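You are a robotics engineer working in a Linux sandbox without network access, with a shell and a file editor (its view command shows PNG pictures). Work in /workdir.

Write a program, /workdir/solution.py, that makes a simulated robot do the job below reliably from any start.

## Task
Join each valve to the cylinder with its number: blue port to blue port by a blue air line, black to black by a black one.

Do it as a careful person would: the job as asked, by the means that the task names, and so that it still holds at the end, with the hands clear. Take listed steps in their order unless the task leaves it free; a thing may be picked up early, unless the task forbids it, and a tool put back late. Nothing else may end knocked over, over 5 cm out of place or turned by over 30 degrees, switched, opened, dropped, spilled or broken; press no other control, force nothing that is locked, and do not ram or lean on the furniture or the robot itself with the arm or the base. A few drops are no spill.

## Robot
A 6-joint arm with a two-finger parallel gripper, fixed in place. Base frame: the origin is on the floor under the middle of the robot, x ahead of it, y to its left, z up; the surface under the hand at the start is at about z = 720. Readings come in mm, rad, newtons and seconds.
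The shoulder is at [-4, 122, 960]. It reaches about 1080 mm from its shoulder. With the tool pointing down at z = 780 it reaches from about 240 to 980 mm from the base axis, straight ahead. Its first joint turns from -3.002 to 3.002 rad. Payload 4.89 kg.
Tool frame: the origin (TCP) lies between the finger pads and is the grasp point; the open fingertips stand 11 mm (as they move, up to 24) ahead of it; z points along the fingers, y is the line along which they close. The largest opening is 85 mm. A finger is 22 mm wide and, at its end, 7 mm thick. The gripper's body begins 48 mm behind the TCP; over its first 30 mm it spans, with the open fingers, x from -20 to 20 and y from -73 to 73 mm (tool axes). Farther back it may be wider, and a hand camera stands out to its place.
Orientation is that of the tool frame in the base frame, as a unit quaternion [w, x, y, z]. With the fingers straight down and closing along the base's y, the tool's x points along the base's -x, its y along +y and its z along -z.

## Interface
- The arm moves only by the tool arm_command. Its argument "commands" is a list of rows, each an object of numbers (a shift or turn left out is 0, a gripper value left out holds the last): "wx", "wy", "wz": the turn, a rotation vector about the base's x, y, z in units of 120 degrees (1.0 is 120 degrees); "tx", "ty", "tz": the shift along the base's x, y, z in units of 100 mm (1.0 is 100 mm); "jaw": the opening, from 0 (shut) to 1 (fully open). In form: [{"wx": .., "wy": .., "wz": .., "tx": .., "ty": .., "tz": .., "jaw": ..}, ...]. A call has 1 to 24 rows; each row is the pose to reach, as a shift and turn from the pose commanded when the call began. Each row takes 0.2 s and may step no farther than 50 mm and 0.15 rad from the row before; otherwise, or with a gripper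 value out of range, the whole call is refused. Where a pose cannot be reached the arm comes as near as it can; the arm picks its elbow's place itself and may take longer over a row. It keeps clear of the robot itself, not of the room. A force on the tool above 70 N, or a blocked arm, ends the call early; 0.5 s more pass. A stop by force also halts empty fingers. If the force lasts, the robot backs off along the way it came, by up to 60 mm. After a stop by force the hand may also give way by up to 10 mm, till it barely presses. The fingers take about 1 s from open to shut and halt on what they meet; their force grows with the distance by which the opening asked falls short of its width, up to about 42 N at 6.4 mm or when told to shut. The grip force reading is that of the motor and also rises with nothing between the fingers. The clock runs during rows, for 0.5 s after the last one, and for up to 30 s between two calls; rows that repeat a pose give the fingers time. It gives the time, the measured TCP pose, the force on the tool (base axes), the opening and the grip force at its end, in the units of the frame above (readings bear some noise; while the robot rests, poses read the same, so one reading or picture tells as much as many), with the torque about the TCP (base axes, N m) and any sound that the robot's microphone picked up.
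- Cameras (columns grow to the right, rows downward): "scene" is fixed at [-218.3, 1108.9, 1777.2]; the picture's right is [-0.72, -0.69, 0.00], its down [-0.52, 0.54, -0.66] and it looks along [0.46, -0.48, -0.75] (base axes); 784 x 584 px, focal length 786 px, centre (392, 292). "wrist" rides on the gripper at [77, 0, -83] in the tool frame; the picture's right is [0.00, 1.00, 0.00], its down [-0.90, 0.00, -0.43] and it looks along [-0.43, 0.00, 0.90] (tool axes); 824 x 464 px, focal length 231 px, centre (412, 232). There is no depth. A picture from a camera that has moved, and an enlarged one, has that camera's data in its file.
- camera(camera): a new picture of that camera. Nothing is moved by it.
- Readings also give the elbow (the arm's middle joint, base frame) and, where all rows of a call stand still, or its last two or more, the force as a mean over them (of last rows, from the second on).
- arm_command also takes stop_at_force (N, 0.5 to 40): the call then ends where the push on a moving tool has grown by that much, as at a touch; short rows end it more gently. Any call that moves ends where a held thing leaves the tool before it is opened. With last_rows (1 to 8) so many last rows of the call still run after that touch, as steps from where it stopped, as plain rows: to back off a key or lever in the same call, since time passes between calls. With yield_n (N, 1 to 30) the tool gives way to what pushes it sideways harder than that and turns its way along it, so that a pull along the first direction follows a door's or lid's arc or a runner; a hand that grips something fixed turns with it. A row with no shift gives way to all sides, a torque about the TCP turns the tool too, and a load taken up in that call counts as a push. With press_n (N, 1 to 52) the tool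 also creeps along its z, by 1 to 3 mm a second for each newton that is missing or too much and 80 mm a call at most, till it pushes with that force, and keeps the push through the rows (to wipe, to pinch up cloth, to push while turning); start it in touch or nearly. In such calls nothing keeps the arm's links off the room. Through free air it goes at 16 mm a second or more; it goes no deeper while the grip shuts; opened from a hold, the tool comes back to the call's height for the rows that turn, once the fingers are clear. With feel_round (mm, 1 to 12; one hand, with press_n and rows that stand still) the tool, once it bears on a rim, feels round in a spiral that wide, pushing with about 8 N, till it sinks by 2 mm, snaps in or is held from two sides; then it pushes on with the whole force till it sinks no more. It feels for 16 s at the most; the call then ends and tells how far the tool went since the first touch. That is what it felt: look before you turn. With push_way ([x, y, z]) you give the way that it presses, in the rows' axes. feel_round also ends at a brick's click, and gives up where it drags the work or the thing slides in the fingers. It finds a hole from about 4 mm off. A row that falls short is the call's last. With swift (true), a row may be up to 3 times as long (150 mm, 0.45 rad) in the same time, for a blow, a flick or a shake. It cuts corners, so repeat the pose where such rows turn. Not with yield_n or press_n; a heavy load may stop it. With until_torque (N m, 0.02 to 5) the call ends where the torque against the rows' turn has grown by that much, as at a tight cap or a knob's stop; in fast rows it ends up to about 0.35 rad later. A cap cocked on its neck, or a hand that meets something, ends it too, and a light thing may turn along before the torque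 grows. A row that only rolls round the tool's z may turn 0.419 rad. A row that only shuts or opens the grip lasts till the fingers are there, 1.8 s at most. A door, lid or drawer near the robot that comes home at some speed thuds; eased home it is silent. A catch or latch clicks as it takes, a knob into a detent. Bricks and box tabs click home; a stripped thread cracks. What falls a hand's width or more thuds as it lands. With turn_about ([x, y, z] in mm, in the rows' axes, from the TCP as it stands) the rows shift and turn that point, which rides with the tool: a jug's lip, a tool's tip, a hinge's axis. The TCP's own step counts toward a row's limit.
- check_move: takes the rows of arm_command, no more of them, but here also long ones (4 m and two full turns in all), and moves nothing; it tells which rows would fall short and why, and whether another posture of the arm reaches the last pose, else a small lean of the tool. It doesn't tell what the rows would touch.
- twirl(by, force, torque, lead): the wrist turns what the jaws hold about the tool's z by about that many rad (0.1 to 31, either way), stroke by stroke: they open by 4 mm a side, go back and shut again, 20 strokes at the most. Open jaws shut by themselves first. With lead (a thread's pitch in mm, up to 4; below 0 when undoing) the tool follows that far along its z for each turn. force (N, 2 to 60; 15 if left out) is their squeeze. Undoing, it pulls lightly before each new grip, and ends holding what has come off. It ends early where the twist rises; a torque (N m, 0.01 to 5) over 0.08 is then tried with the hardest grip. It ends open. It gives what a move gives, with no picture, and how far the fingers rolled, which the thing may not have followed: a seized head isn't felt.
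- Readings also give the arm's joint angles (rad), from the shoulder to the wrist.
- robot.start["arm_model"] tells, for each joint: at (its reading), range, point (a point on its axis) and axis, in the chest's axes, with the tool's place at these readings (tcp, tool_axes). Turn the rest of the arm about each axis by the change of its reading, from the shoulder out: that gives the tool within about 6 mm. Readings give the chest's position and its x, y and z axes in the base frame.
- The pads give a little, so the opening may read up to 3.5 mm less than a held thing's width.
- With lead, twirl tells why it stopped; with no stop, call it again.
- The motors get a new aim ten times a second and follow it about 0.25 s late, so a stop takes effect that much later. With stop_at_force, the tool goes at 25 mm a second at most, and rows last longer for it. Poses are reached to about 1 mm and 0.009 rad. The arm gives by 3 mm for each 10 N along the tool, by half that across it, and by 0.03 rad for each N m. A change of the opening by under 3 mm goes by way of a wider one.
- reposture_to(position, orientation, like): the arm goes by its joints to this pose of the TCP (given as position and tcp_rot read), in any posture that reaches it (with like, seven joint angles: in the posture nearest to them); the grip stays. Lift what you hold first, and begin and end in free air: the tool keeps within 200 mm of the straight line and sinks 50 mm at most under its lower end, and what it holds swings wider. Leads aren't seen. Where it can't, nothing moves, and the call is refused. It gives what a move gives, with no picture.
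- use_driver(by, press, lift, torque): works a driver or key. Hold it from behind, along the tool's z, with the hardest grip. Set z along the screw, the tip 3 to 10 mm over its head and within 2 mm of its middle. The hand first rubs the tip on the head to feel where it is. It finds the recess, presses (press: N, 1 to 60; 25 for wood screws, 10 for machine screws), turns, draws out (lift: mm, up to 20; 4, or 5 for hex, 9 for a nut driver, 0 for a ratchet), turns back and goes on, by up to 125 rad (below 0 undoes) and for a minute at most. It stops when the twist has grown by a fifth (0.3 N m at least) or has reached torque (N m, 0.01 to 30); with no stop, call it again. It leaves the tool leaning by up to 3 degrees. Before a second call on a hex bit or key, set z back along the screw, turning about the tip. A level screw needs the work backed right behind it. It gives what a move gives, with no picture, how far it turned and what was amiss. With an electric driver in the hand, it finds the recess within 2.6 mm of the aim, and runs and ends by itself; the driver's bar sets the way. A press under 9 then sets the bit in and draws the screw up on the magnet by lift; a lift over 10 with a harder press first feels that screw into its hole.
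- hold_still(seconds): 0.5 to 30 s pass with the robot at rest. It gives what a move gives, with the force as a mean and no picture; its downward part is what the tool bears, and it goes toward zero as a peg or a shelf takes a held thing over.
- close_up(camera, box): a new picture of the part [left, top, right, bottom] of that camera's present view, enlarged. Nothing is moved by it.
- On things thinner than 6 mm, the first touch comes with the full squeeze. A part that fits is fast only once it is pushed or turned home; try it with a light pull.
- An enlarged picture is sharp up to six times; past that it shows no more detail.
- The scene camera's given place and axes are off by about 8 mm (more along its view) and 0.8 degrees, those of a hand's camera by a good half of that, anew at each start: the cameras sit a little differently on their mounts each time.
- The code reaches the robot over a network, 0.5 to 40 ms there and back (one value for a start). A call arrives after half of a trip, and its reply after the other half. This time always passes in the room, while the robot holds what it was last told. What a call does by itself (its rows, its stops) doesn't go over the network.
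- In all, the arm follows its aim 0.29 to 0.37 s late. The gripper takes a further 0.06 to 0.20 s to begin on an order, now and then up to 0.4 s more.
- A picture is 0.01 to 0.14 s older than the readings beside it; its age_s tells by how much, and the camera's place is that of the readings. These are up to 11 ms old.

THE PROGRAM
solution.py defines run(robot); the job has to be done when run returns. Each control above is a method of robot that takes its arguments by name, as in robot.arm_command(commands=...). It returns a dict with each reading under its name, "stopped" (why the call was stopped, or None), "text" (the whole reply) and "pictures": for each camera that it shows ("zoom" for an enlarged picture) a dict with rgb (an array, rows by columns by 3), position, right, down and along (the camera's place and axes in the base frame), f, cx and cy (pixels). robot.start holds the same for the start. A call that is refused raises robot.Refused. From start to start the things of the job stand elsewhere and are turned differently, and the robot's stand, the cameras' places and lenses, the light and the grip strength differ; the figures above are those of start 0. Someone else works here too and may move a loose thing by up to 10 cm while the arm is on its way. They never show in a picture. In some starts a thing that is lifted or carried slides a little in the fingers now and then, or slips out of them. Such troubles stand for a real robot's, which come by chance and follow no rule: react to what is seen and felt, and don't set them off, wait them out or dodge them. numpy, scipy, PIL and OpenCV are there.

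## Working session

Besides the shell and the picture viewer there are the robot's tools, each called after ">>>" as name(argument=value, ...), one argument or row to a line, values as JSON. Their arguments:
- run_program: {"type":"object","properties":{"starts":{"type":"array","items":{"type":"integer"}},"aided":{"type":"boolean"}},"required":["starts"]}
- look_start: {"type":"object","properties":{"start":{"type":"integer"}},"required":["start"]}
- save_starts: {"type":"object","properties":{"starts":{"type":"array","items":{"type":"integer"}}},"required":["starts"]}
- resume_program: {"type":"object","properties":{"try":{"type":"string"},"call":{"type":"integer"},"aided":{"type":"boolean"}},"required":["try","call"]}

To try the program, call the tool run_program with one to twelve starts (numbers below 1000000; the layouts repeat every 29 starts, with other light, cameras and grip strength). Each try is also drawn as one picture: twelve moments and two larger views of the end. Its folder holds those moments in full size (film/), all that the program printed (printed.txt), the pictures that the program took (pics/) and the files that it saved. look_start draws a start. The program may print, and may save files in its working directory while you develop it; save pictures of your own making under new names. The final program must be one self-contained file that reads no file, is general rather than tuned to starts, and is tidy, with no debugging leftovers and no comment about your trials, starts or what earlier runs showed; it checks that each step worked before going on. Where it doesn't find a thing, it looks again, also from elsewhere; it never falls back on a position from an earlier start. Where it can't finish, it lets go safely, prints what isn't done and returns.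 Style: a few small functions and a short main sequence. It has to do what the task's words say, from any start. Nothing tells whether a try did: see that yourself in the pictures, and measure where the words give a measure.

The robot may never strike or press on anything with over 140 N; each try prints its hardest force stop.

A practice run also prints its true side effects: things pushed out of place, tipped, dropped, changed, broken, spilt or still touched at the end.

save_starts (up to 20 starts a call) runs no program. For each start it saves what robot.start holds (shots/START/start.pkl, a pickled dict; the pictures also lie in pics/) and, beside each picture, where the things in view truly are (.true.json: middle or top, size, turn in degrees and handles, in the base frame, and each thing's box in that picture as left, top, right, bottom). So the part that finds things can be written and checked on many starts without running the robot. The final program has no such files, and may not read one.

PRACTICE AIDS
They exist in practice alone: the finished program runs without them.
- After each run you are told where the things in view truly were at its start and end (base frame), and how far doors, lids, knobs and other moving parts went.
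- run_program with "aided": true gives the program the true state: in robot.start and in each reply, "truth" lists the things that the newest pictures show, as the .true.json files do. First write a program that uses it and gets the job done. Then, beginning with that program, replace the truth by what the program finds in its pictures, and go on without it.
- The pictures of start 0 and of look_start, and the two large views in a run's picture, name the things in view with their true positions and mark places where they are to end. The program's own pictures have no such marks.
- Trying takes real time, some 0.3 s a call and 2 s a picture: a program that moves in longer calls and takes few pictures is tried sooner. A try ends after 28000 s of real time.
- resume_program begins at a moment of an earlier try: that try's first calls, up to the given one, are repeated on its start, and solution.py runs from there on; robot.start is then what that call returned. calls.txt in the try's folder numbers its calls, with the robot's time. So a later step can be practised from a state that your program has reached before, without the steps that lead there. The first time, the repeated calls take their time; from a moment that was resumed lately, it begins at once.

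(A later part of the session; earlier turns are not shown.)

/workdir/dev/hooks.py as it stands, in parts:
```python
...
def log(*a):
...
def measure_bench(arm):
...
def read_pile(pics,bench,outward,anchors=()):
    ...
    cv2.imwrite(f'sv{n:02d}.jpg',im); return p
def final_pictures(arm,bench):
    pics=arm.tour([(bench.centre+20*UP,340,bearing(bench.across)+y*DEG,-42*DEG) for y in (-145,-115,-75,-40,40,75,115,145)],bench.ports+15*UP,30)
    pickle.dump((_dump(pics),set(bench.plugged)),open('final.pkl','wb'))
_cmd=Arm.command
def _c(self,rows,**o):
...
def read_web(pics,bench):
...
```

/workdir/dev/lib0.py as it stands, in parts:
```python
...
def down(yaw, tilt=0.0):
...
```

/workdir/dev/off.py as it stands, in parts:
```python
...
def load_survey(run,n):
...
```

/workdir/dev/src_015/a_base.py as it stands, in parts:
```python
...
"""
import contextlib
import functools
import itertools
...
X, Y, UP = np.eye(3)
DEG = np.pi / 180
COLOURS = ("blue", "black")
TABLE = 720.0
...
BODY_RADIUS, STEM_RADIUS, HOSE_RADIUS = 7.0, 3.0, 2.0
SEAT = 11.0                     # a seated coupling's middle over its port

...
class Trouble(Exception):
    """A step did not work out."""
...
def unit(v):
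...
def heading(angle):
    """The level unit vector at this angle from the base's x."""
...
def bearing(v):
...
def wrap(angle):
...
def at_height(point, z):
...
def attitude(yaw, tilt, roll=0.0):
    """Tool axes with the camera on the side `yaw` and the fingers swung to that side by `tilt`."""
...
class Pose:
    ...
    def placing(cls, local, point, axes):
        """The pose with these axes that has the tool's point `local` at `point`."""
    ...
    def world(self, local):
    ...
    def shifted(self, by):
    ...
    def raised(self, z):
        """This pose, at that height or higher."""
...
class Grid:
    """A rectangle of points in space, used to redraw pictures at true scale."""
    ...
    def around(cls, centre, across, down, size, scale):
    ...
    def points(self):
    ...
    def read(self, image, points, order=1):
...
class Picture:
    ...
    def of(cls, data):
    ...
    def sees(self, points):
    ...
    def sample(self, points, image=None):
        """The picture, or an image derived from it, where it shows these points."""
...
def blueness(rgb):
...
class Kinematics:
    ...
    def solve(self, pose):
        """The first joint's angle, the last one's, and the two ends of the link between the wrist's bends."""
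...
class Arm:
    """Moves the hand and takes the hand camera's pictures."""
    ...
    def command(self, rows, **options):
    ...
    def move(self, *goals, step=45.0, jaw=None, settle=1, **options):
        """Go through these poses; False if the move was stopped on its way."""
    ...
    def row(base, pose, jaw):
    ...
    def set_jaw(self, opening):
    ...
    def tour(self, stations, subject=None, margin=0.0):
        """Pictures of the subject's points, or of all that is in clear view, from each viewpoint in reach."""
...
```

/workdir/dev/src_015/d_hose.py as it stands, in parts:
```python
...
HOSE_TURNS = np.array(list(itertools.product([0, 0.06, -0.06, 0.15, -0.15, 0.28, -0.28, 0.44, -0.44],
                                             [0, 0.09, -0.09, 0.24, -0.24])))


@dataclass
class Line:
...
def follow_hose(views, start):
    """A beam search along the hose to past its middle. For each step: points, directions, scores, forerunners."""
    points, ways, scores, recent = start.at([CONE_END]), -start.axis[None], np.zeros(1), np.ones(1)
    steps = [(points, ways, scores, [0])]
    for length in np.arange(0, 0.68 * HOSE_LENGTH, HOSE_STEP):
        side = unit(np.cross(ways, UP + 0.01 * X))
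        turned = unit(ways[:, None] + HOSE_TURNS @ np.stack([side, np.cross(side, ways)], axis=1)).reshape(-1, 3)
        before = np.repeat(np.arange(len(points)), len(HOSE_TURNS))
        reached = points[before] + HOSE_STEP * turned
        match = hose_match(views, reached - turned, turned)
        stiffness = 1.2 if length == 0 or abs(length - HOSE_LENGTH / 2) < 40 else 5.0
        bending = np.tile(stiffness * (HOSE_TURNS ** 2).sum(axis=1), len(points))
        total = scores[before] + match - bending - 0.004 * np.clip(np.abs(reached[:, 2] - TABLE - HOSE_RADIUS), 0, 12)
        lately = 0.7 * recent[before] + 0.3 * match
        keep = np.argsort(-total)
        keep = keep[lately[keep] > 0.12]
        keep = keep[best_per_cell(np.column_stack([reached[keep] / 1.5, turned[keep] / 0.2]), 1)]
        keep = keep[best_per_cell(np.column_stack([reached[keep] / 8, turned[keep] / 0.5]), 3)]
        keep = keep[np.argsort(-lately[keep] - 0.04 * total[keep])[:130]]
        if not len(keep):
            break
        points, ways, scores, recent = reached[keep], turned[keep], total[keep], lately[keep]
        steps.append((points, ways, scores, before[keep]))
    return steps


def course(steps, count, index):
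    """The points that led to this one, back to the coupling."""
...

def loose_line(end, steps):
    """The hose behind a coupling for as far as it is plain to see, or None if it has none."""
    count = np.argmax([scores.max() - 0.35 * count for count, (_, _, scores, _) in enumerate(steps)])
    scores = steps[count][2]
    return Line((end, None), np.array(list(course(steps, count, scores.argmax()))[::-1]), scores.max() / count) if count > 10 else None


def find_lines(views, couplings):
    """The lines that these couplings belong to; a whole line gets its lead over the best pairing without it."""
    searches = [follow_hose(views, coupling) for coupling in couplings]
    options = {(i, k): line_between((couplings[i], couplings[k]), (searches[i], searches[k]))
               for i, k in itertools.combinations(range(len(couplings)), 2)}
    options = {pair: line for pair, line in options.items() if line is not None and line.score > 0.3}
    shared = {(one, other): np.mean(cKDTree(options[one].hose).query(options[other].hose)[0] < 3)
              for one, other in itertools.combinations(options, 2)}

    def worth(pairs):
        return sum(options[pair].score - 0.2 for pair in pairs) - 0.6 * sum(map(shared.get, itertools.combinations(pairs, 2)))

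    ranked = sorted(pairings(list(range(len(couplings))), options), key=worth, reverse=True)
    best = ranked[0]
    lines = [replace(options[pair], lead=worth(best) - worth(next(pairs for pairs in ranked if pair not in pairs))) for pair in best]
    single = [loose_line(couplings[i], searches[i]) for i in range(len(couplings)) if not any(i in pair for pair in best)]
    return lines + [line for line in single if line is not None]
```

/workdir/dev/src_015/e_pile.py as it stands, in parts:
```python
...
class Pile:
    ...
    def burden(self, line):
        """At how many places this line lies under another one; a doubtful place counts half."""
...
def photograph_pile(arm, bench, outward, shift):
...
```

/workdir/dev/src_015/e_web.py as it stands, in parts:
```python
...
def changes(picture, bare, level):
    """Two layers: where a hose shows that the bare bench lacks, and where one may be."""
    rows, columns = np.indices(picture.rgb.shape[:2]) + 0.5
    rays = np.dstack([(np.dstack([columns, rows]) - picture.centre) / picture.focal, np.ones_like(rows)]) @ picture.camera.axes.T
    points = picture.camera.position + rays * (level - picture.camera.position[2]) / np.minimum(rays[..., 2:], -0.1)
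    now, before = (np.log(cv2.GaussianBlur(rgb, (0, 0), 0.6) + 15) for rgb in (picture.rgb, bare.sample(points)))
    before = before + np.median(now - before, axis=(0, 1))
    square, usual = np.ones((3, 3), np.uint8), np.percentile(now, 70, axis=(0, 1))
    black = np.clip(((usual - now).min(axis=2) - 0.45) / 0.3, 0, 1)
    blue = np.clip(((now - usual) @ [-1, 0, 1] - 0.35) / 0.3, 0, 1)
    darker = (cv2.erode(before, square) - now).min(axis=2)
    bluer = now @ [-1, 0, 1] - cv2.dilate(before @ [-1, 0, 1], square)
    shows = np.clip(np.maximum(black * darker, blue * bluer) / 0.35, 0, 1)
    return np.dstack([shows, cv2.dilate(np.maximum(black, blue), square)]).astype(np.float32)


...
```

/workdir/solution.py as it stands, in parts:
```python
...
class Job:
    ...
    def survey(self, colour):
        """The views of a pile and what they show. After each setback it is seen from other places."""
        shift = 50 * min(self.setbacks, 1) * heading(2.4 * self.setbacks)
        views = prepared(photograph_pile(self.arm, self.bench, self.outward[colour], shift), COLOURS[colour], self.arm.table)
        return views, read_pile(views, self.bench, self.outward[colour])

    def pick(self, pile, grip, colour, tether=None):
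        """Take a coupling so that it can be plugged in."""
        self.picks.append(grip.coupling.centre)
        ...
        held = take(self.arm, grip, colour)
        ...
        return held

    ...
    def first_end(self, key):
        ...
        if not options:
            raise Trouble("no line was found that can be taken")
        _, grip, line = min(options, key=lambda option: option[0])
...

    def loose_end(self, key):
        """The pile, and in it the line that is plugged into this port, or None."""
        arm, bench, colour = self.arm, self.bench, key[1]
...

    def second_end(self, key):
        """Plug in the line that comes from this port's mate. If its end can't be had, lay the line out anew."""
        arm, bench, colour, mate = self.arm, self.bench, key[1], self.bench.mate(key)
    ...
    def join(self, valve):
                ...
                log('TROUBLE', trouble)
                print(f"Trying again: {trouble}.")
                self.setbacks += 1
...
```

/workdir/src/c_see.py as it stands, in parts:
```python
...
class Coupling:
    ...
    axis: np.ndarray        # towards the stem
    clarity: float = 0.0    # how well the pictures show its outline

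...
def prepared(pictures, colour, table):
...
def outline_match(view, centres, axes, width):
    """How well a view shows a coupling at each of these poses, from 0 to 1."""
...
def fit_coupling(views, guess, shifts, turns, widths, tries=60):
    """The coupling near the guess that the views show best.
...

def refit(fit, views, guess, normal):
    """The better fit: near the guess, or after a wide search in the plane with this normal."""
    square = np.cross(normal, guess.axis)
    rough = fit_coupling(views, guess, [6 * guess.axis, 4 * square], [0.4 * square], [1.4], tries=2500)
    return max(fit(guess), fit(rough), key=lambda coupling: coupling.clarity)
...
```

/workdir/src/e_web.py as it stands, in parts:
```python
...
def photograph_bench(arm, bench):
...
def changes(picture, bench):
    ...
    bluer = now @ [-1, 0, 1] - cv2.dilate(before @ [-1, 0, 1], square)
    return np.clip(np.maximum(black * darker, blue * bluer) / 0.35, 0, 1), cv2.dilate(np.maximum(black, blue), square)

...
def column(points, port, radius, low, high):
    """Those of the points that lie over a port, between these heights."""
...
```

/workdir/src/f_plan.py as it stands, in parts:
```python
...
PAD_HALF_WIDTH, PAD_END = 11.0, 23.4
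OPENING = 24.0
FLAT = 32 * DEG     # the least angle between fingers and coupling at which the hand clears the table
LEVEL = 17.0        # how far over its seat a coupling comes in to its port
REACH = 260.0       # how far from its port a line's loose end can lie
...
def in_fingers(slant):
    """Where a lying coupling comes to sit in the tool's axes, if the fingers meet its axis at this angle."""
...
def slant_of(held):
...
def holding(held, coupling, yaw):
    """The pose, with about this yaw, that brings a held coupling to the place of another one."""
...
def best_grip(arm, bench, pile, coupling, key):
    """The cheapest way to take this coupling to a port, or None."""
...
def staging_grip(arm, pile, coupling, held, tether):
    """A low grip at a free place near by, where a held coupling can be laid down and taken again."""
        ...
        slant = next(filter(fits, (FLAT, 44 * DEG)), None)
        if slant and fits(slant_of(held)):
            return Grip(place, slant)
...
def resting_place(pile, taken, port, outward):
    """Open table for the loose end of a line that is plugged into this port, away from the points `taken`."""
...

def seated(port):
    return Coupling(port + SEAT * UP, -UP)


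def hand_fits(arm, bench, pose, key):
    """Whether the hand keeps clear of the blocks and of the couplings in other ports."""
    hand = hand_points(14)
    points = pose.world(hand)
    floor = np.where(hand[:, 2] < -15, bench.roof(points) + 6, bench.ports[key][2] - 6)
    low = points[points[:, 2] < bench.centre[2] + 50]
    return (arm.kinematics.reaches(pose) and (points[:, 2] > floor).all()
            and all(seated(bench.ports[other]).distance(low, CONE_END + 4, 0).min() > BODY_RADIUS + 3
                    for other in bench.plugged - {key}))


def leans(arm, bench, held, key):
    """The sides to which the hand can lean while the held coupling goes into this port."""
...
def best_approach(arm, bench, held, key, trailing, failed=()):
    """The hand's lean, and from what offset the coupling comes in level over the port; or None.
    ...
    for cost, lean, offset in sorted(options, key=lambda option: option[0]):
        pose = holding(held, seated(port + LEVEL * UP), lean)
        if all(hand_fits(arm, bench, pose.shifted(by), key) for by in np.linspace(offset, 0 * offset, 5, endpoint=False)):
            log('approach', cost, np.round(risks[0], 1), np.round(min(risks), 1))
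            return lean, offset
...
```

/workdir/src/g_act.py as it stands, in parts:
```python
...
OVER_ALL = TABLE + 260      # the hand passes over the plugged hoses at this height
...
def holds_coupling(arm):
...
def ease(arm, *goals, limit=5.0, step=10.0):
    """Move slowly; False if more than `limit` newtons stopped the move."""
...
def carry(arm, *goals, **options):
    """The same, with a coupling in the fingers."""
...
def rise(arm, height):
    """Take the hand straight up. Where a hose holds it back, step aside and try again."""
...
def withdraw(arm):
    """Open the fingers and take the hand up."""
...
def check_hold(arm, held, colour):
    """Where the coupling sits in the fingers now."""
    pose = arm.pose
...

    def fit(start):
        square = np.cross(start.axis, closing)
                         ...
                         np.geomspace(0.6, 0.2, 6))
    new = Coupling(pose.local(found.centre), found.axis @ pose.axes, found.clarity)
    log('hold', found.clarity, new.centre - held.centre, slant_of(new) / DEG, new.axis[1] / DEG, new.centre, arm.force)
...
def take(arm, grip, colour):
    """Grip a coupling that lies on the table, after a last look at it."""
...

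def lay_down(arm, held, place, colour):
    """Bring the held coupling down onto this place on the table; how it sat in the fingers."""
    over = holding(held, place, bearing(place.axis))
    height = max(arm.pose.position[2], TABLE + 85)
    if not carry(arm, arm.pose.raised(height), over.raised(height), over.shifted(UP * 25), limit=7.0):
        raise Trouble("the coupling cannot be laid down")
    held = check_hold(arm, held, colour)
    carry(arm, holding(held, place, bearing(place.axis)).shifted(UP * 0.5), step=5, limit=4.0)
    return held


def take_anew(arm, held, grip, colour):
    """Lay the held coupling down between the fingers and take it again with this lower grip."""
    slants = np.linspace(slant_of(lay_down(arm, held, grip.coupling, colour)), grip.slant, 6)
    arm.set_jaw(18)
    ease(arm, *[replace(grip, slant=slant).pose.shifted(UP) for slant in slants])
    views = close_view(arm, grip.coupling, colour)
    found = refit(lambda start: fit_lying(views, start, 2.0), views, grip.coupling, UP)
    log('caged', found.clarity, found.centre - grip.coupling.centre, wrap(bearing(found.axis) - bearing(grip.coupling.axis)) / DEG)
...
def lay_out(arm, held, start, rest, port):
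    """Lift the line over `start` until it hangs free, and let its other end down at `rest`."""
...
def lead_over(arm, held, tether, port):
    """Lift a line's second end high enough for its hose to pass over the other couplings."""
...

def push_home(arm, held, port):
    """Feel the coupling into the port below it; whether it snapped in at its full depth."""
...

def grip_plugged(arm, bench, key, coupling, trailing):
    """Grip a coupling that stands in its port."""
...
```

View /workdir/dev/v.png

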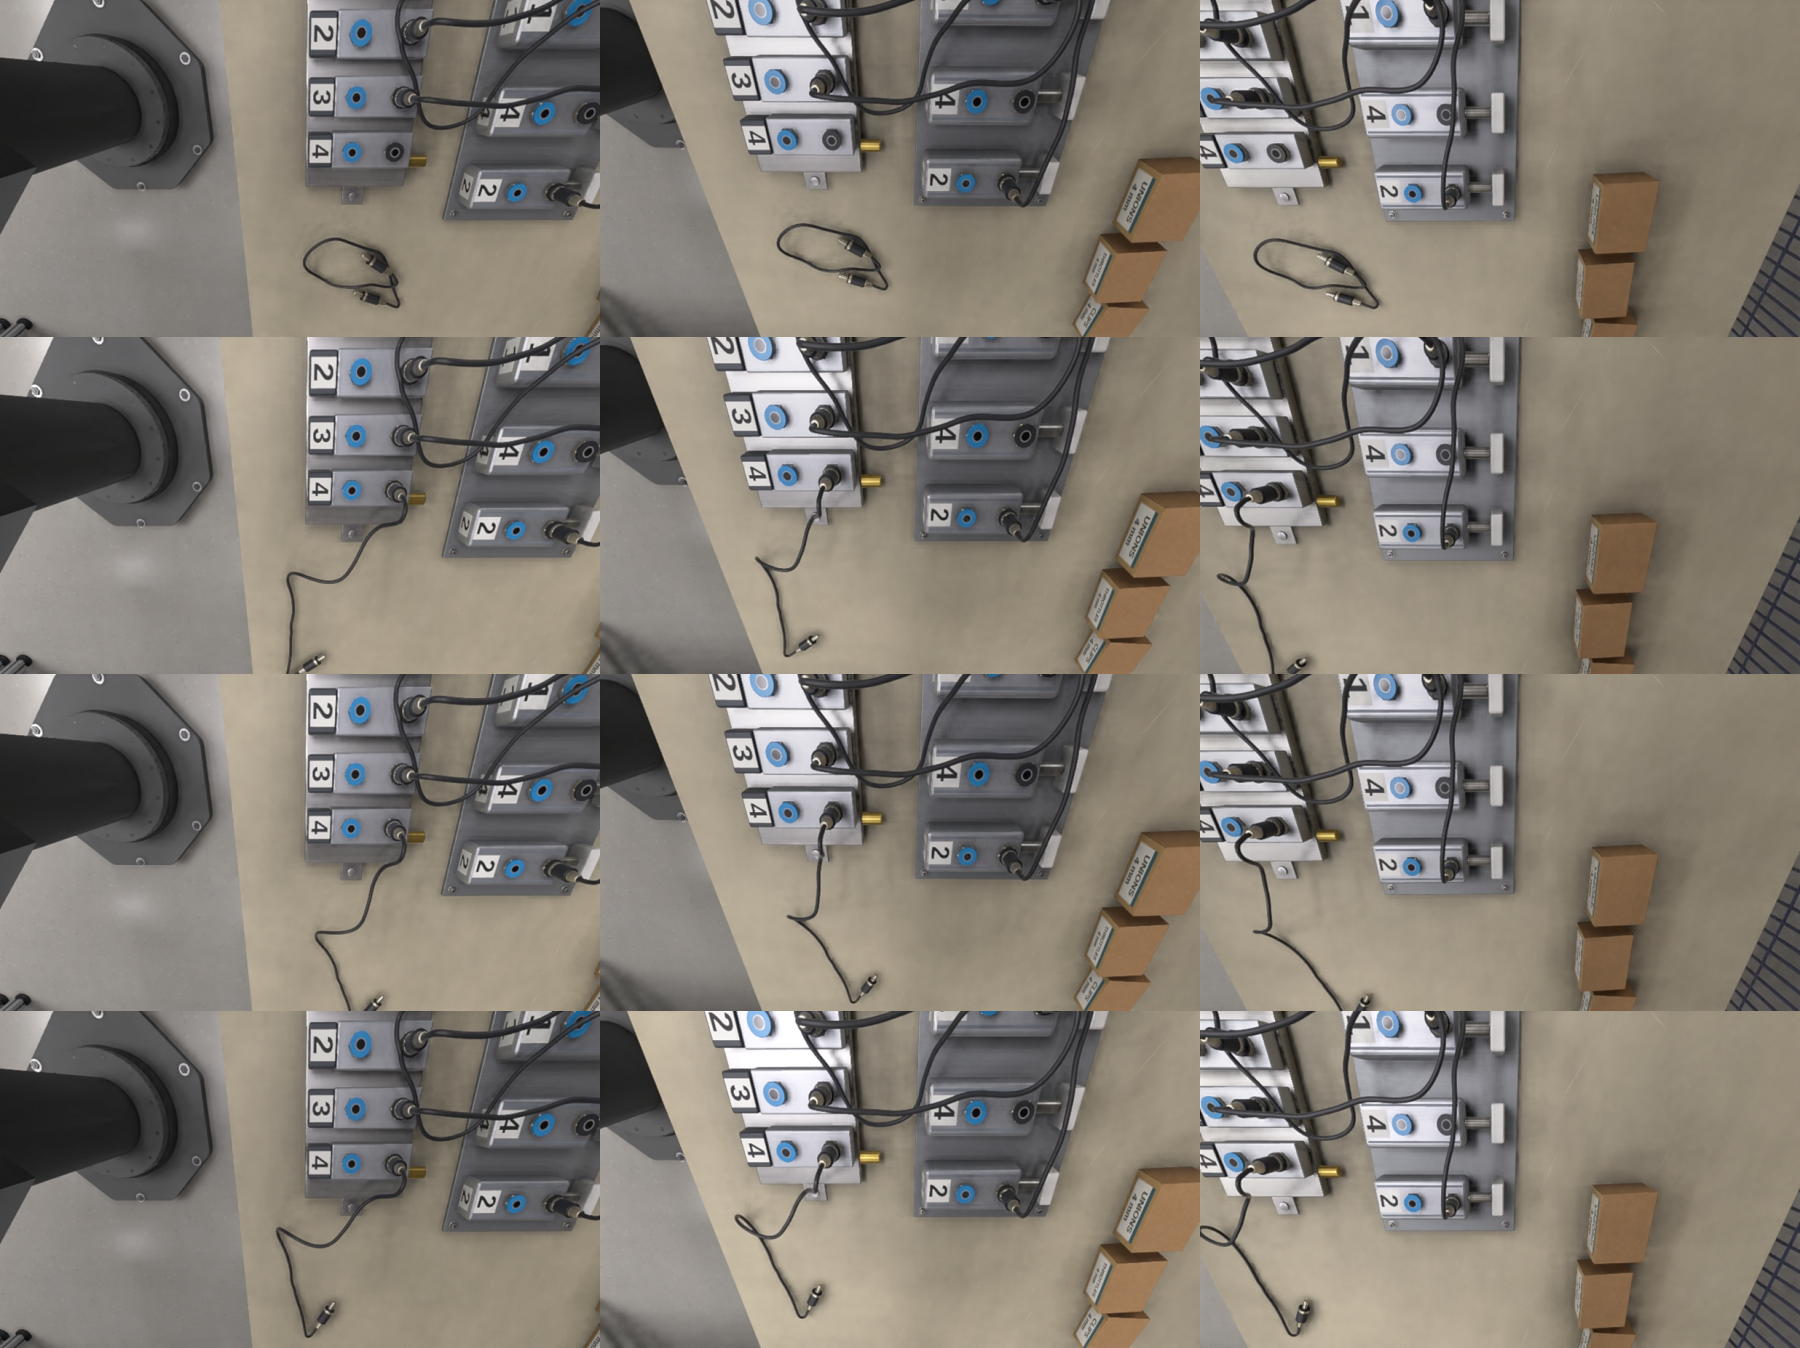

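```bash
cd /workdir; python3 - <<'E'
def sub(f,a,b):
    s=open(f).read(); assert s.count(a)==1,(f,a,s.count(a)); open(f,'w').write(s.replace(a,b))
def between(f,a,b,new):
    s=open(f).read(); i=s.index(a); j=s.index(b,i) if b else len(s); open(f,'w').write(s[:i]+new+s[j:])
sub('src/a_base.py',"SEAT = 11.0 ","SEAT = 12.0 ")
sub('src/f_plan.py',"LEVEL = 17.0 ","LEVEL = 16.0 ")
# tracer: kinks behind a coupling
sub('src/d_hose.py',"""        turned = unit(ways[:, None] + HOSE_TURNS @ np.stack([side, np.cross(side, ways)], axis=1)).reshape(-1, 3)
        before = np.repeat(np.arange(len(points)), len(HOSE_TURNS))""","""        turns = np.concatenate([HOSE_TURNS, KINKS]) if length < 40 else HOSE_TURNS
        turned = unit(ways[:, None] + turns @ np.stack([side, np.cross(side, ways)], axis=1)).reshape(-1, 3)
        before = np.repeat(np.arange(len(points)), len(turns))""")
sub('src/d_hose.py',"bending = np.tile(stiffness * (HOSE_TURNS ** 2).sum(axis=1), len(points))","bending = np.tile(np.minimum(stiffness * (turns ** 2).sum(axis=1), 1.3), len(points))")
sub('src/d_hose.py',"""[0, 0.09, -0.09, 0.24, -0.24])))
""","""[0, 0.09, -0.09, 0.24, -0.24])))
KINKS = np.concatenate([size * heading(np.arange(12) * np.pi / 6)[:, :2] for size in (0.7, 1.3)])   # may be just behind a coupling
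""")
between('src/d_hose.py',"def loose_line","def find_lines",'''def loose_line(end, steps):
    """The hose behind a coupling for as far as it is plain to see; None if neither of them is plain."""
    count = np.argmax([scores.max() - 0.35 * count for count, (_, _, scores, _) in enumerate(steps)])
    scores = steps[count][2]
    hose = np.array(list(course(steps, count, scores.argmax()))[::-1])
    return Line((end, None), hose, scores.max() / max(count, 1)) if count > 10 or end.clarity > 0.39 else None


''')
# web
sub('src/e_web.py',"    return np.clip(np.maximum(black * darker, blue * bluer) / 0.35, 0, 1), cv2.dilate(np.maximum(black, blue), square)",
"    shows = np.clip(np.maximum(black * darker, blue * bluer) / 0.35, 0, 1)\n    return shows, cv2.dilate(np.max([black, blue, darker / 0.7], axis=0), square)")
open('src/e_web.py','a').write('''

def seated(port):
    return Coupling(port + SEAT * UP, -UP)


def standing(views, bench, key):
    """How far over its seat a coupling stands in this port, or None if the port is empty."""
    port, heights = bench.ports[key], np.arange(-3, 12, 0.5)
    centres, axes = seated(port).centre + np.outer(heights, UP), np.tile(-UP, (len(heights), 1))
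    score = np.mean([outline_match(view, centres, axes, 1.0) for view in views], axis=0)
    filled = len(column(bench.web, port, 7, 10, 23))
    log('standing', key, filled, score.max(), heights[score.argmax()]) if key in bench.plugged and (filled < 30 or score.max() < 0.33 or heights[score.argmax()] > 2) or key not in bench.plugged and (filled > 10 or score.max() > 0.32) else None
    there = filled > 10 if key in bench.plugged else filled > 30 and score.max() > 0.34
    return heights[(score - 0.008 * np.abs(heights)).argmax()] if there else None
''')
between('src/f_plan.py',"def seated","def hand_fits","")
between('src/f_plan.py',"def leans","def leans",'''def way_fits(arm, bench, held, key, lean, offset):
    """Whether the hand fits all along the level way from this offset, and down into the port."""
    pose = holding(held, seated(bench.ports[key]), lean)
    return all(hand_fits(arm, bench, pose.shifted(by), key) for by in [0, *np.linspace(offset, 0, 5) + LEVEL * UP])


''')
sub('src/f_plan.py',"""        pose = holding(held, seated(port + LEVEL * UP), lean)
        if all(hand_fits(arm, bench, pose.shifted(by), key) for by in np.linspace(offset, 0 * offset, 5, endpoint=False)):
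""","""        if way_fits(arm, bench, held, key, lean, offset):
""")
sub('src/f_plan.py',"if slant and fits(slant_of(held)):","if slant and fits(max(slant_of(held), FLAT)):")
open('src/f_plan.py','a').write('''

def pinch_pose(arm, bench, key, cover):
    """Where the fingers, pointing down, take hold of the hose that has these points over a port."""
    port = bench.ports[key]
    near, options = column(bench.web, port, 60, -4, 80), []
    for point, yaw in itertools.product(column(near, port, 24, -1, 30)[::2], np.arange(24) * np.pi / 12):
        pose = Pose.placing(PAD_END * UP, at_height(point, max(point[2] - 8, port[2] + 1.5)), attitude(yaw, 0.0))
        along, aside, up = np.abs((near - point) @ pose.axes).T
        hose = ((along < PAD_HALF_WIDTH) & (aside < 3.5) & (up < 7)).sum()
        in_the_way = ((along < PAD_HALF_WIDTH + 2) & (aside > 6) & (aside < 20) & (near[:, 2] > point[2] - 10)) @ np.exp(-up / 20)
        same = np.mean(np.abs((cover - point) @ pose.axes[:, 1]) < 4.5)
        options.append((min(hose, 50) * same - 1.5 * in_the_way - 2 * abs(arm.kinematics.solve(pose)[1]), pose))
    for _, pose in sorted(options, key=lambda option: -option[0]):
        if hand_fits(arm, bench, pose, key):
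            return pose
    raise Trouble("the hose over the port cannot be reached")
''')
between('src/g_act.py',"    def fit(start):","    new = Coupling(pose.local",'''    square = np.cross(guess.axis, closing)

    def fit(start):
        shifts, turns = [3 * start.axis, 0.3 * square, 0.5 * closing], [0.12 * np.cross(start.axis, closing), 0.02 * closing]
        return fit_coupling(views, start, shifts, turns, np.geomspace(1.2, 0.2, 10))

    found = refit(fit, views, guess, closing, 0.0)
    # One picture tells the slant poorly, so a small change of it counts only in part.
    turn = found.axis - guess.axis
    axis = unit(found.axis - 0.6 * np.exp(-(turn @ turn) / 0.04) * turn)
    found = fit_coupling(views, Coupling(found.centre, axis), [axis, 0.3 * closing], [], np.geomspace(0.6, 0.2, 4))
''')
sub('src/g_act.py','"""Where the coupling sits in the fingers now."""','"""Where the coupling sits in the fingers now. It may have slid along its axis, or swung."""')
sub('src/g_act.py',"views, grip.coupling, UP)","views, grip.coupling, UP, 4.0)")
sub('src/c_see.py',"def refit(fit, views, guess, normal):","def refit(fit, views, guess, normal, aside):")
sub('src/c_see.py',"4 * square], [0.4","aside * square], [0.4")
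between('src/g_act.py',"def lay_down","def take_anew",'''def lay_down(arm, held, place, colour):
    """Bring the held coupling down onto this place on the table; how it sat in the fingers."""
    def resting(held):
        dip = max(0.0, FLAT - slant_of(held))
        return holding(held, Coupling(place.centre, place.axis * np.cos(dip) - UP * np.sin(dip)), bearing(place.axis))

    height = max(arm.pose.position[2], TABLE + 85)
    if not carry(arm, arm.pose.raised(height), resting(held).raised(height), resting(held).shifted(UP * 25), limit=7.0):
        raise Trouble("the coupling cannot be laid down")
    held = check_hold(arm, held, colour)
    carry(arm, resting(held).shifted(UP * 25), resting(held).shifted(UP * 0.5), step=5, limit=4.0)
    return held


''')
between('src/g_act.py',"def push_home","def grip_plugged",'''def push_home(arm, held, port, feel):
    """Feel the coupling into the port below it; whether it snapped in at its full depth."""
    arm.command([{}] * 4, press_n=20, feel_round=feel, push_way=[0, 0, -1])
    gap = arm.pose.world(held.centre) - seated(port).centre
    log('pressed', gap, arm.reading.get('heard'), str(arm.reading['stopped'])[17:50], arm.force)
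    return "snap" in arm.reading["text"] and gap[2] < 2.4


def try_port(arm, bench, held, key, approach, feel):
    """Come down beside the port, go over it and press the coupling in; whether that worked, and the hold."""
    port, (lean, offset) = bench.ports[key], approach
    at = lambda offset: holding(held, seated(port + offset), lean)
    top = at(offset + UP * np.clip(np.percentile([*bench.web[:, 2], 0], 99.7) - port[2] + 30, 125, 190))
    if not carry(arm, arm.pose.raised(top.position[2] - 40), top):
        raise Trouble("the line is caught")
    held = check_hold(arm, held, key[1])
    if way_fits(arm, bench, held, key, lean, offset) and carry(arm, at(offset + 100 * UP), at(offset + LEVEL * UP), at(LEVEL * UP)):
        before, held = held, check_hold(arm, held, key[1])
        if abs(slant_of(held) - slant_of(before)) < 10 * DEG and carry(arm, at(LEVEL * UP)) and push_home(arm, held, port, feel):
            return True, held
        carry(arm, arm.pose.raised(at(22 * UP).position[2]), step=4, limit=25.0)
    rise(arm, top.position[2])
    return False, held


def plug(arm, bench, held, key, trailing):
    """Push the held coupling home in its port. If it won't go in, come from other sides."""
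    failed = []
    while len(failed) < 3 and (approach := best_approach(arm, bench, held, key, trailing, failed)):
        log('plug', key, round(wrap(approach[0] - bearing(bench.across)) / DEG), approach[1] @ np.transpose([bench.along, bench.across]))
        done, held = try_port(arm, bench, held, key, approach, 3 + len(failed))
        if done:
            bench.plugged.add(key)
            return
        failed.append(approach)
    raise Trouble("the coupling does not go into its port")


def lift_hose(arm, pose, aside):
    """Pinch a plugged hose and draw it up until it is taut; it then stays standing higher."""
    arm.move(pose.raised(OVER_ALL), jaw=20, settle=0)
    ease(arm, pose, limit=6.0)
    arm.set_jaw(0)
    log('pinch', arm.opening, arm.pose.position - pose.position)
    ease(arm, pose.shifted(35 * UP), pose.shifted(150 * UP + aside), limit=3.5)
    log('lifted', arm.opening, arm.pose.position - pose.position)
    withdraw(arm)


''')
E
cat > src/h_main.py <<'E'
# ---------------------------------------------------------------- the job

TRIES = 8       # with one line, before the others get their turn


class Job:
    """Plugs the lines in, one end after the other. A line is known by its valve's port."""

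    def __init__(self, arm, bench):
        self.arm, self.bench = arm, bench
        self.pile = None        # the last survey, for as long as it should hold
        self.load = None        # the held coupling, its colour, the table's map and where the line's other end is
        self.picks = []         # where couplings were reached for
        self.rests = []         # where the present line's loose end was let down
        self.tries = collections.Counter()      # by line, or by port and remedy
        self.setbacks = 0       # how often a step has failed since a line was last finished
        scene = Picture.of(arm.robot.start["pictures"]["scene"])
        areas = [Grid.around(at_height(bench.centre + side * 330 * bench.along, TABLE), bench.along, bench.across,
                             (340, 440), 1.0).points() for side in (1, -1)]
        blue = [np.mean((scene.sample(area, blueness(scene.rgb)) > 0.5) & scene.sees(area)) for area in areas]
        self.outward = np.outer([1, -1] if blue[0] > blue[1] else [-1, 1], bench.along)

    def open_ports(self, valve):
        return [key for key in (valve, self.bench.mate(valve)) if key not in self.bench.plugged]

    def count(self, colour, open_ports):
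        """How many lines of this colour have so many ends in no port."""
        return sum(len(self.open_ports((0, colour, place))) == open_ports for place in range(4))

    def unfinished(self):
        """The lines still to be done: a begun one first, then black before blue, and those far from their pile first."""
        valves = [(0, colour, place) for colour in (0, 1) for place in range(4) if self.open_ports((0, colour, place))]
        return sorted(valves, key=lambda key: (self.tries[key] // TRIES, len(self.open_ports(key)), -key[1],
                                               self.bench.ports[key] @ self.outward[key[1]]))

    def failures(self, coupling):
        return sum(np.linalg.norm(coupling.centre - place) < 10 for place in self.picks)

    def inspect(self):
        """Map the plugged hoses, and see to every port that doesn't look as it should."""
        arm, bench = self.arm, self.bench
        pictures = photograph_bench(arm, bench)
        bench.bare = bench.bare or pictures
        bench.web = read_web(pictures, bench)
        views = [prepared(pictures, colour, arm.table) for colour in COLOURS]
        for key in np.ndindex(2, 2, 4):
            height = standing(views[key[1]], bench, key)
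            expected = height is not None and height < 3 if key in bench.plugged else height is None
            if not expected and self.tries[key, "reseat"] < 2:
                self.tries[key, "reseat"] += 1
                self.reseat(key, height or 0.0)
                return self.inspect()

    def reseat(self, key, height):
        """Feel whether a coupling stands in this port, and if so, make it fast."""
        arm, bench = self.arm, self.bench
        port, other = bench.ports[key], bench.ports[bench.mate(key)]
        log('reseat', key, height)
        held = grip_plugged(arm, bench, key, height, other)
        bench.plugged.discard(key)
        if held is not None:
            push_home(arm, held, port, 1)
            if carry(arm, arm.pose.shifted(25 * UP), step=3, limit=4.0):
                plug(arm, bench, held, key, other)
            bench.plugged.add(key)
        withdraw(arm)

    def uncover(self, key):
        """Lift away hoses that lie so low over a port that a coupling would pin them down."""
        for _ in range(3):
            radius, height = (11, 24) if self.tries[key, "plug"] else (8.5, 17)
            cover = column(self.bench.web, self.bench.ports[key], radius, 0, height)
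            if len(cover) < 8:
                return
            turn = self.tries[key, "lift"]
            self.tries[key, "lift"] += 1
            log('uncover', key, len(cover), cover.mean(axis=0) - self.bench.ports[key])
            lift_hose(self.arm, pinch_pose(self.arm, self.bench, key, cover), 90 * min(turn, 1) * heading(2.4 * turn))
            self.inspect()

    def survey(self, colour):
        """The views of a pile and what they show. After each setback it is seen from other places."""
        shift = 50 * min(self.setbacks, 1) * heading(2.4 * self.setbacks)
        views = prepared(photograph_pile(self.arm, self.bench, self.outward[colour], shift), COLOURS[colour], self.arm.table)
        return views, read_pile(views, self.bench, self.outward[colour])

    def pick(self, pile, grip, colour, tether=None):
        """Take a coupling so that it can be plugged in."""
        self.picks.append(grip.coupling.centre)
        log('take', round(grip.slant / DEG), round(grip.skew / DEG), grip.gap, grip.direct, grip.cost)
        held = take(self.arm, grip, colour)
        if not (grip.direct and holds_coupling(self.arm)):
            held = take_anew(self.arm, held, staging_grip(self.arm, pile, grip.coupling, held, tether), colour)
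        return held

    def let_go(self):
        """Draw a held line out over open table and put it down there; then take the hand up."""
        load, self.load = self.load, None
        with contextlib.suppress(Trouble):
            if load and self.arm.opening > 9:
                held, colour, pile, other = load
                ahead = Coupling(at_height(other + REACH * self.outward[colour], TABLE), self.outward[colour])
                lay_down(self.arm, held, staging_grip(self.arm, pile, ahead, held, other).coupling, colour)
        withdraw(self.arm)

    def plug(self, pile, held, key, other):
        """Plug in the held coupling, whose line ends at the point `other`."""
        self.load = held, key[1], pile, other
        self.tries[key, "plug"] += 1
        plug(self.arm, self.bench, held, key, other)
        self.load, self.tries[key, "plug"] = None, 0
        withdraw(self.arm)

    def lay_and_plug(self, pile, line, held, key, start=None):
        """Lift the held line free, let its other end down on open table, and plug it in."""
        port, outward = self.bench.ports[key], self.outward[key[1]]
        taken = [point for other in pile.lines if other is not line for point in other.points]
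        rest = resting_place(pile, taken + self.rests, port, outward)
        log('rest', (rest - self.bench.centre) @ np.transpose([self.bench.across, self.bench.along]))
        self.rests.append(rest)
        self.load = held, key[1], pile, rest
        lay_out(self.arm, held, rest + 130 * outward if start is None else start, rest, port)
        self.plug(pile, held, key, rest)

    def first_end(self, key):
        """Plug any line of the port's colour into this port."""
        arm, bench, colour = self.arm, self.bench, key[1]
        pile, self.pile = self.pile or self.survey(colour)[1], None
        all_whole = sum(line.ends[1] is not None for line in pile.lines) >= self.count(colour, 2)
        lane = bench.ports[key] + REACH * self.outward[colour]
        options = []
        for line in pile.lines:
            cost = 8 * min(pile.burden(line), 2) + np.linalg.norm((line.points - lane)[:, :2], axis=1).min() / 40
            for end in line.ends if line.ends[1] else () if all_whole else line.ends[:1]:
                if grip := best_grip(arm, bench, pile, end, key):
                    options.append((cost + grip.cost + 10 * self.failures(end) - 4 * (line.ends[1] is None), grip, line))
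        log('first', [round(float(o[0]), 1) for o in options])
        if not pile.lines and self.setbacks:
            self.outward[colour] *= -1
        if not options:
            raise Trouble("no line was found that can be taken")
        _, grip, line = min(options, key=lambda option: option[0])
        self.lay_and_plug(pile, line, self.pick(pile, grip, colour), key, grip.coupling.centre)

    def loose_end(self, key):
        """The pile, and in it the line that is plugged into this port, or None."""
        arm, bench, colour = self.arm, self.bench, key[1]
        views, pile = self.survey(colour)
        single = [line for line in pile.lines if line.ends[1] is None]
        single = [line for line in single if all(line.ends[0].clarity > other.ends[0].clarity - 0.08 for other in single)]
        whole = [line for line in pile.lines if line.ends[1] is not None]
        if len(single) == self.count(colour, 1) == 1 and len(whole) == self.count(colour, 2) and all(line.lead > 0.06 for line in whole):
            return pile, single[0]
        anchor = seated(bench.ports[key])
        target = anchor.centre + 70 * self.outward[colour] + 30 * UP
        pictures = arm.tour([(target, 380, bearing(bench.across) + yaw * DEG, 12 * DEG) for yaw in (-90, -30, 30, 90)])
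        pile = read_pile(views + prepared(pictures, COLOURS[colour], arm.table), bench, self.outward[colour], [anchor])
        return pile, next((line for line in pile.lines if line.ends[1] is anchor and line.lead > 0.04), None)

    def second_end(self, key):
        """Plug in the line that comes from this port's mate. If its end can't be had, lay the line out anew."""
        arm, bench, colour, mate = self.arm, self.bench, key[1], self.bench.mate(key)
        tether, self.pile = bench.ports[mate], None
        pile, line = self.loose_end(mate)
        grip = line and self.failures(line.ends[0]) < 2 and best_grip(arm, bench, pile, line.ends[0], key)
        log('second', line and (line.ends[0].centre - bench.centre) @ np.transpose([bench.across, bench.along]), line and pile.burden(line), grip and grip.cost)
        if grip and grip.cost + 12 * pile.burden(line) < 7 + 6 * len(self.rests):
            held = self.pick(pile, grip, colour, tether)
            self.load = held, colour, pile, tether
            lead_over(arm, held, tether, bench.ports[key])
            self.plug(pile, held, key, tether)
            others = [other for other in pile.lines if other is not line]
            self.pile = replace(pile, lines=others) if others else None
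        else:
            self.lay_and_plug(pile, line, unplug(arm, bench, mate, tether + self.outward[colour]), mate)

    def join(self, valve):
        """Join a valve's port to its cylinder's, or at least get on with it."""
        self.tries[valve] += 1
        for key in self.open_ports(valve):
            self.uncover(key)
        if len(self.open_ports(valve)) == 2:
            self.first_end(valve)
        for key in self.open_ports(valve) * 2:
            if len(self.open_ports(valve)) == 1:
                self.second_end(key)
        if not self.open_ports(valve):
            self.rests, self.setbacks = [], 0

    def work(self):
        """Go on until an inspection finds all lines in place, or every try is used up."""
        for _ in range(60):
            try:
                self.inspect()
                valves = self.unfinished()
                if not valves or self.tries[valves[0]] >= 2 * TRIES:
                    return
                self.join(valves[0])
            except (Trouble, self.arm.robot.Refused) as trouble:
                log('TROUBLE', trouble)
                print(f"Trying again: {trouble}.")
                self.setbacks += 1
                self.let_go()


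def run(robot):
    arm = Arm(robot)
    try:
        job = Job(arm, measure_bench(arm))
        job.work()
    except (Trouble, robot.Refused) as trouble:
        print(f"The job is not finished: {trouble}.")
        with contextlib.suppress(Trouble, robot.Refused):
            withdraw(arm)
        return
    for _, colour, place in job.unfinished():
        print(f"Not done: the {COLOURS[colour]} line of the valve at place {place + 1} in its row.")
    print("Finished." if job.unfinished() else "All eight lines are joined.")
E
python3 - <<'E'
def sub(f,a,b):
    s=open(f).read(); assert s.count(a)==1,(f,a,s.count(a)); open(f,'w').write(s.replace(a,b))
def between(f,a,b,new):
    s=open(f).read(); i=s.index(a); j=s.index(b,i) if b else len(s); open(f,'w').write(s[:i]+new+s[j:])
sub('/workdir/src/a_base.py',"import contextlib\n","import collections\nimport contextlib\n")
between('/workdir/src/g_act.py',"def grip_plugged",None,'''def grip_plugged(arm, bench, key, height, trailing):
    """Grip a coupling that stands this far over its seat; how it sits in the fingers, or None if there is none."""
    held = replace(in_fingers(FLAT), centre=in_fingers(FLAT).at(2.0))
    approach = best_approach(arm, bench, held, key, trailing)
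    if approach is None:
        raise Trouble("the hand does not fit at the port")
    pose = holding(held, seated(bench.ports[key] + height * UP), approach[0])
    back = pose.shifted(-60 * pose.axes[:, 2])
    arm.move(back.raised(OVER_ALL), jaw=OPENING + 4, settle=0)
    if not ease(arm, back, pose, limit=8.0):
        raise Trouble("the hand does not get to the plugged coupling")
    arm.set_jaw(0)
    log('grip', arm.opening, arm.force)
    return held if arm.opening > 11.5 else None


def unplug(arm, bench, key, trailing):
    held = grip_plugged(arm, bench, key, 0.0, trailing)
    if held is None:
        raise Trouble("the fingers missed the plugged coupling")
    bench.plugged.discard(key)
    carry(arm, arm.pose.shifted(UP * 30), step=4, limit=25.0)
    return held
''')
s=open('/workdir/dev/hooks.py').read()
i=s.index('def final_pictures'); j=s.index('_cmd=Arm.command'); open('/workdir/dev/hooks.py','w').write(s[:i]+s[j:])
E
./build.sh dev/hooks.py; cat > dev/t16.py <<'E'
exec(open('/workdir/dev/off.py').read())
for spec in sys.argv[1:]:
    run,ns=spec.split(':')
    for n in ns.split(','):
        arm,bench,V,outward,anchors=load_survey('/workdir/runs/'+run,int(n)); t=time.time(); p=read_pile(V,bench,outward,anchors)
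        print(run,n,f'{time.time()-t:.0f}s',' '.join('('+','.join(f'{c.clarity:.2f}' if c else '-' for c in l.ends)+f' n{len(l.hose)} {l.score:.2f}/{l.lead:.2f} b{p.burden(l):.1f})' for l in p.lines))
E
python3 dev/t16.py 015_start15:0,1,11,12,13,14,15,16,18 015_start22:0,6,8,9,11 015_start9:0,9 021_start15:0,2
```

```text
1677 solution.py
015_start15 0 10s (0.49,0.50 n81 0.80/0.60 b0.0) (0.49,0.48 n81 0.74/0.49 b2.0) (0.50,0.50 n81 0.83/0.63 b0.0) (0.46,0.46 n81 0.74/0.49 b0.0)
015_start15 1 9s (0.47,0.50 n81 0.79/0.59 b0.0) (0.50,0.48 n81 0.71/0.51 b2.0) (0.45,0.45 n82 0.73/0.51 b0.0) (0.46,- n56 0.73/0.00 b0.0)
015_start15 11 5s (0.49,0.46 n82 0.48/0.28 b0.0)
015_start15 12 5s (0.50,- n55 0.67/0.00 b0.0)
015_start15 13 10s (0.48,0.00 n81 0.55/0.35 b0.0)
015_start15 14 4s (0.47,- n56 0.64/0.00 b0.0)
015_start15 15 9s (0.46,0.00 n81 0.56/0.36 b0.0)
015_start15 16 4s (0.46,- n54 0.66/0.00 b0.0)
015_start15 18 5s (0.41,- n56 0.67/0.00 b1.0) (0.44,- n4 0.60/0.00 b0.0)
015_start22 0 9s (0.50,0.51 n81 0.79/0.58 b0.3) (0.48,0.49 n81 0.80/0.59 b0.7) (0.48,0.49 n81 0.73/0.53 b0.0) (0.46,0.45 n81 0.75/0.55 b0.0)
015_start22 6 10s (0.48,0.49 n80 0.86/0.66 b0.0) (0.46,0.47 n80 0.80/0.58 b1.6) (0.49,0.49 n80 0.84/0.62 b3.4) (0.40,- n56 0.73/0.00 b0.0)
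015_start22 8 10s (0.49,0.50 n80 0.85/0.65 b0.0) (0.54,0.50 n80 0.81/0.56 b1.4) (0.45,0.46 n80 0.78/0.54 b0.6) (0.32,- n56 0.61/0.00 b0.0)
015_start22 9 15s (0.48,0.48 n80 0.85/0.65 b0.0) (0.44,0.46 n80 0.80/0.54 b0.6) (0.47,0.41 n80 0.83/0.57 b1.4) (0.34,0.00 n82 0.65/0.45 b0.0)
015_start22 11 8s (0.53,0.50 n81 0.62/0.17 b0.7) (0.47,0.48 n80 0.84/0.64 b0.0) (0.41,- n56 0.74/0.00 b1.5)
015_start9 0 10s (0.43,0.42 n81 0.74/0.54 b0.0) (0.41,0.44 n81 0.66/0.44 b0.4) (0.43,0.42 n81 0.79/0.55 b2.6) (0.43,0.43 n81 0.63/0.43 b0.0)
015_start9 9 7s (0.54,0.53 n80 0.88/0.68 b0.0) (0.45,0.45 n80 0.88/0.68 b0.0)
021_start15 0 10s (0.49,0.51 n81 0.78/0.58 b0.0) (0.47,0.48 n81 0.74/0.51 b2.0) (0.48,0.49 n81 0.81/0.61 b0.0) (0.47,0.48 n81 0.72/0.51 b0.0)
021_start15 2 9s (0.48,0.49 n81 0.78/0.58 b0.0) (0.49,0.48 n81 0.62/0.26 b1.0) (0.43,0.44 n81 0.76/0.49 b2.0) (0.44,- n56 0.65/0.00 b0.0)
```

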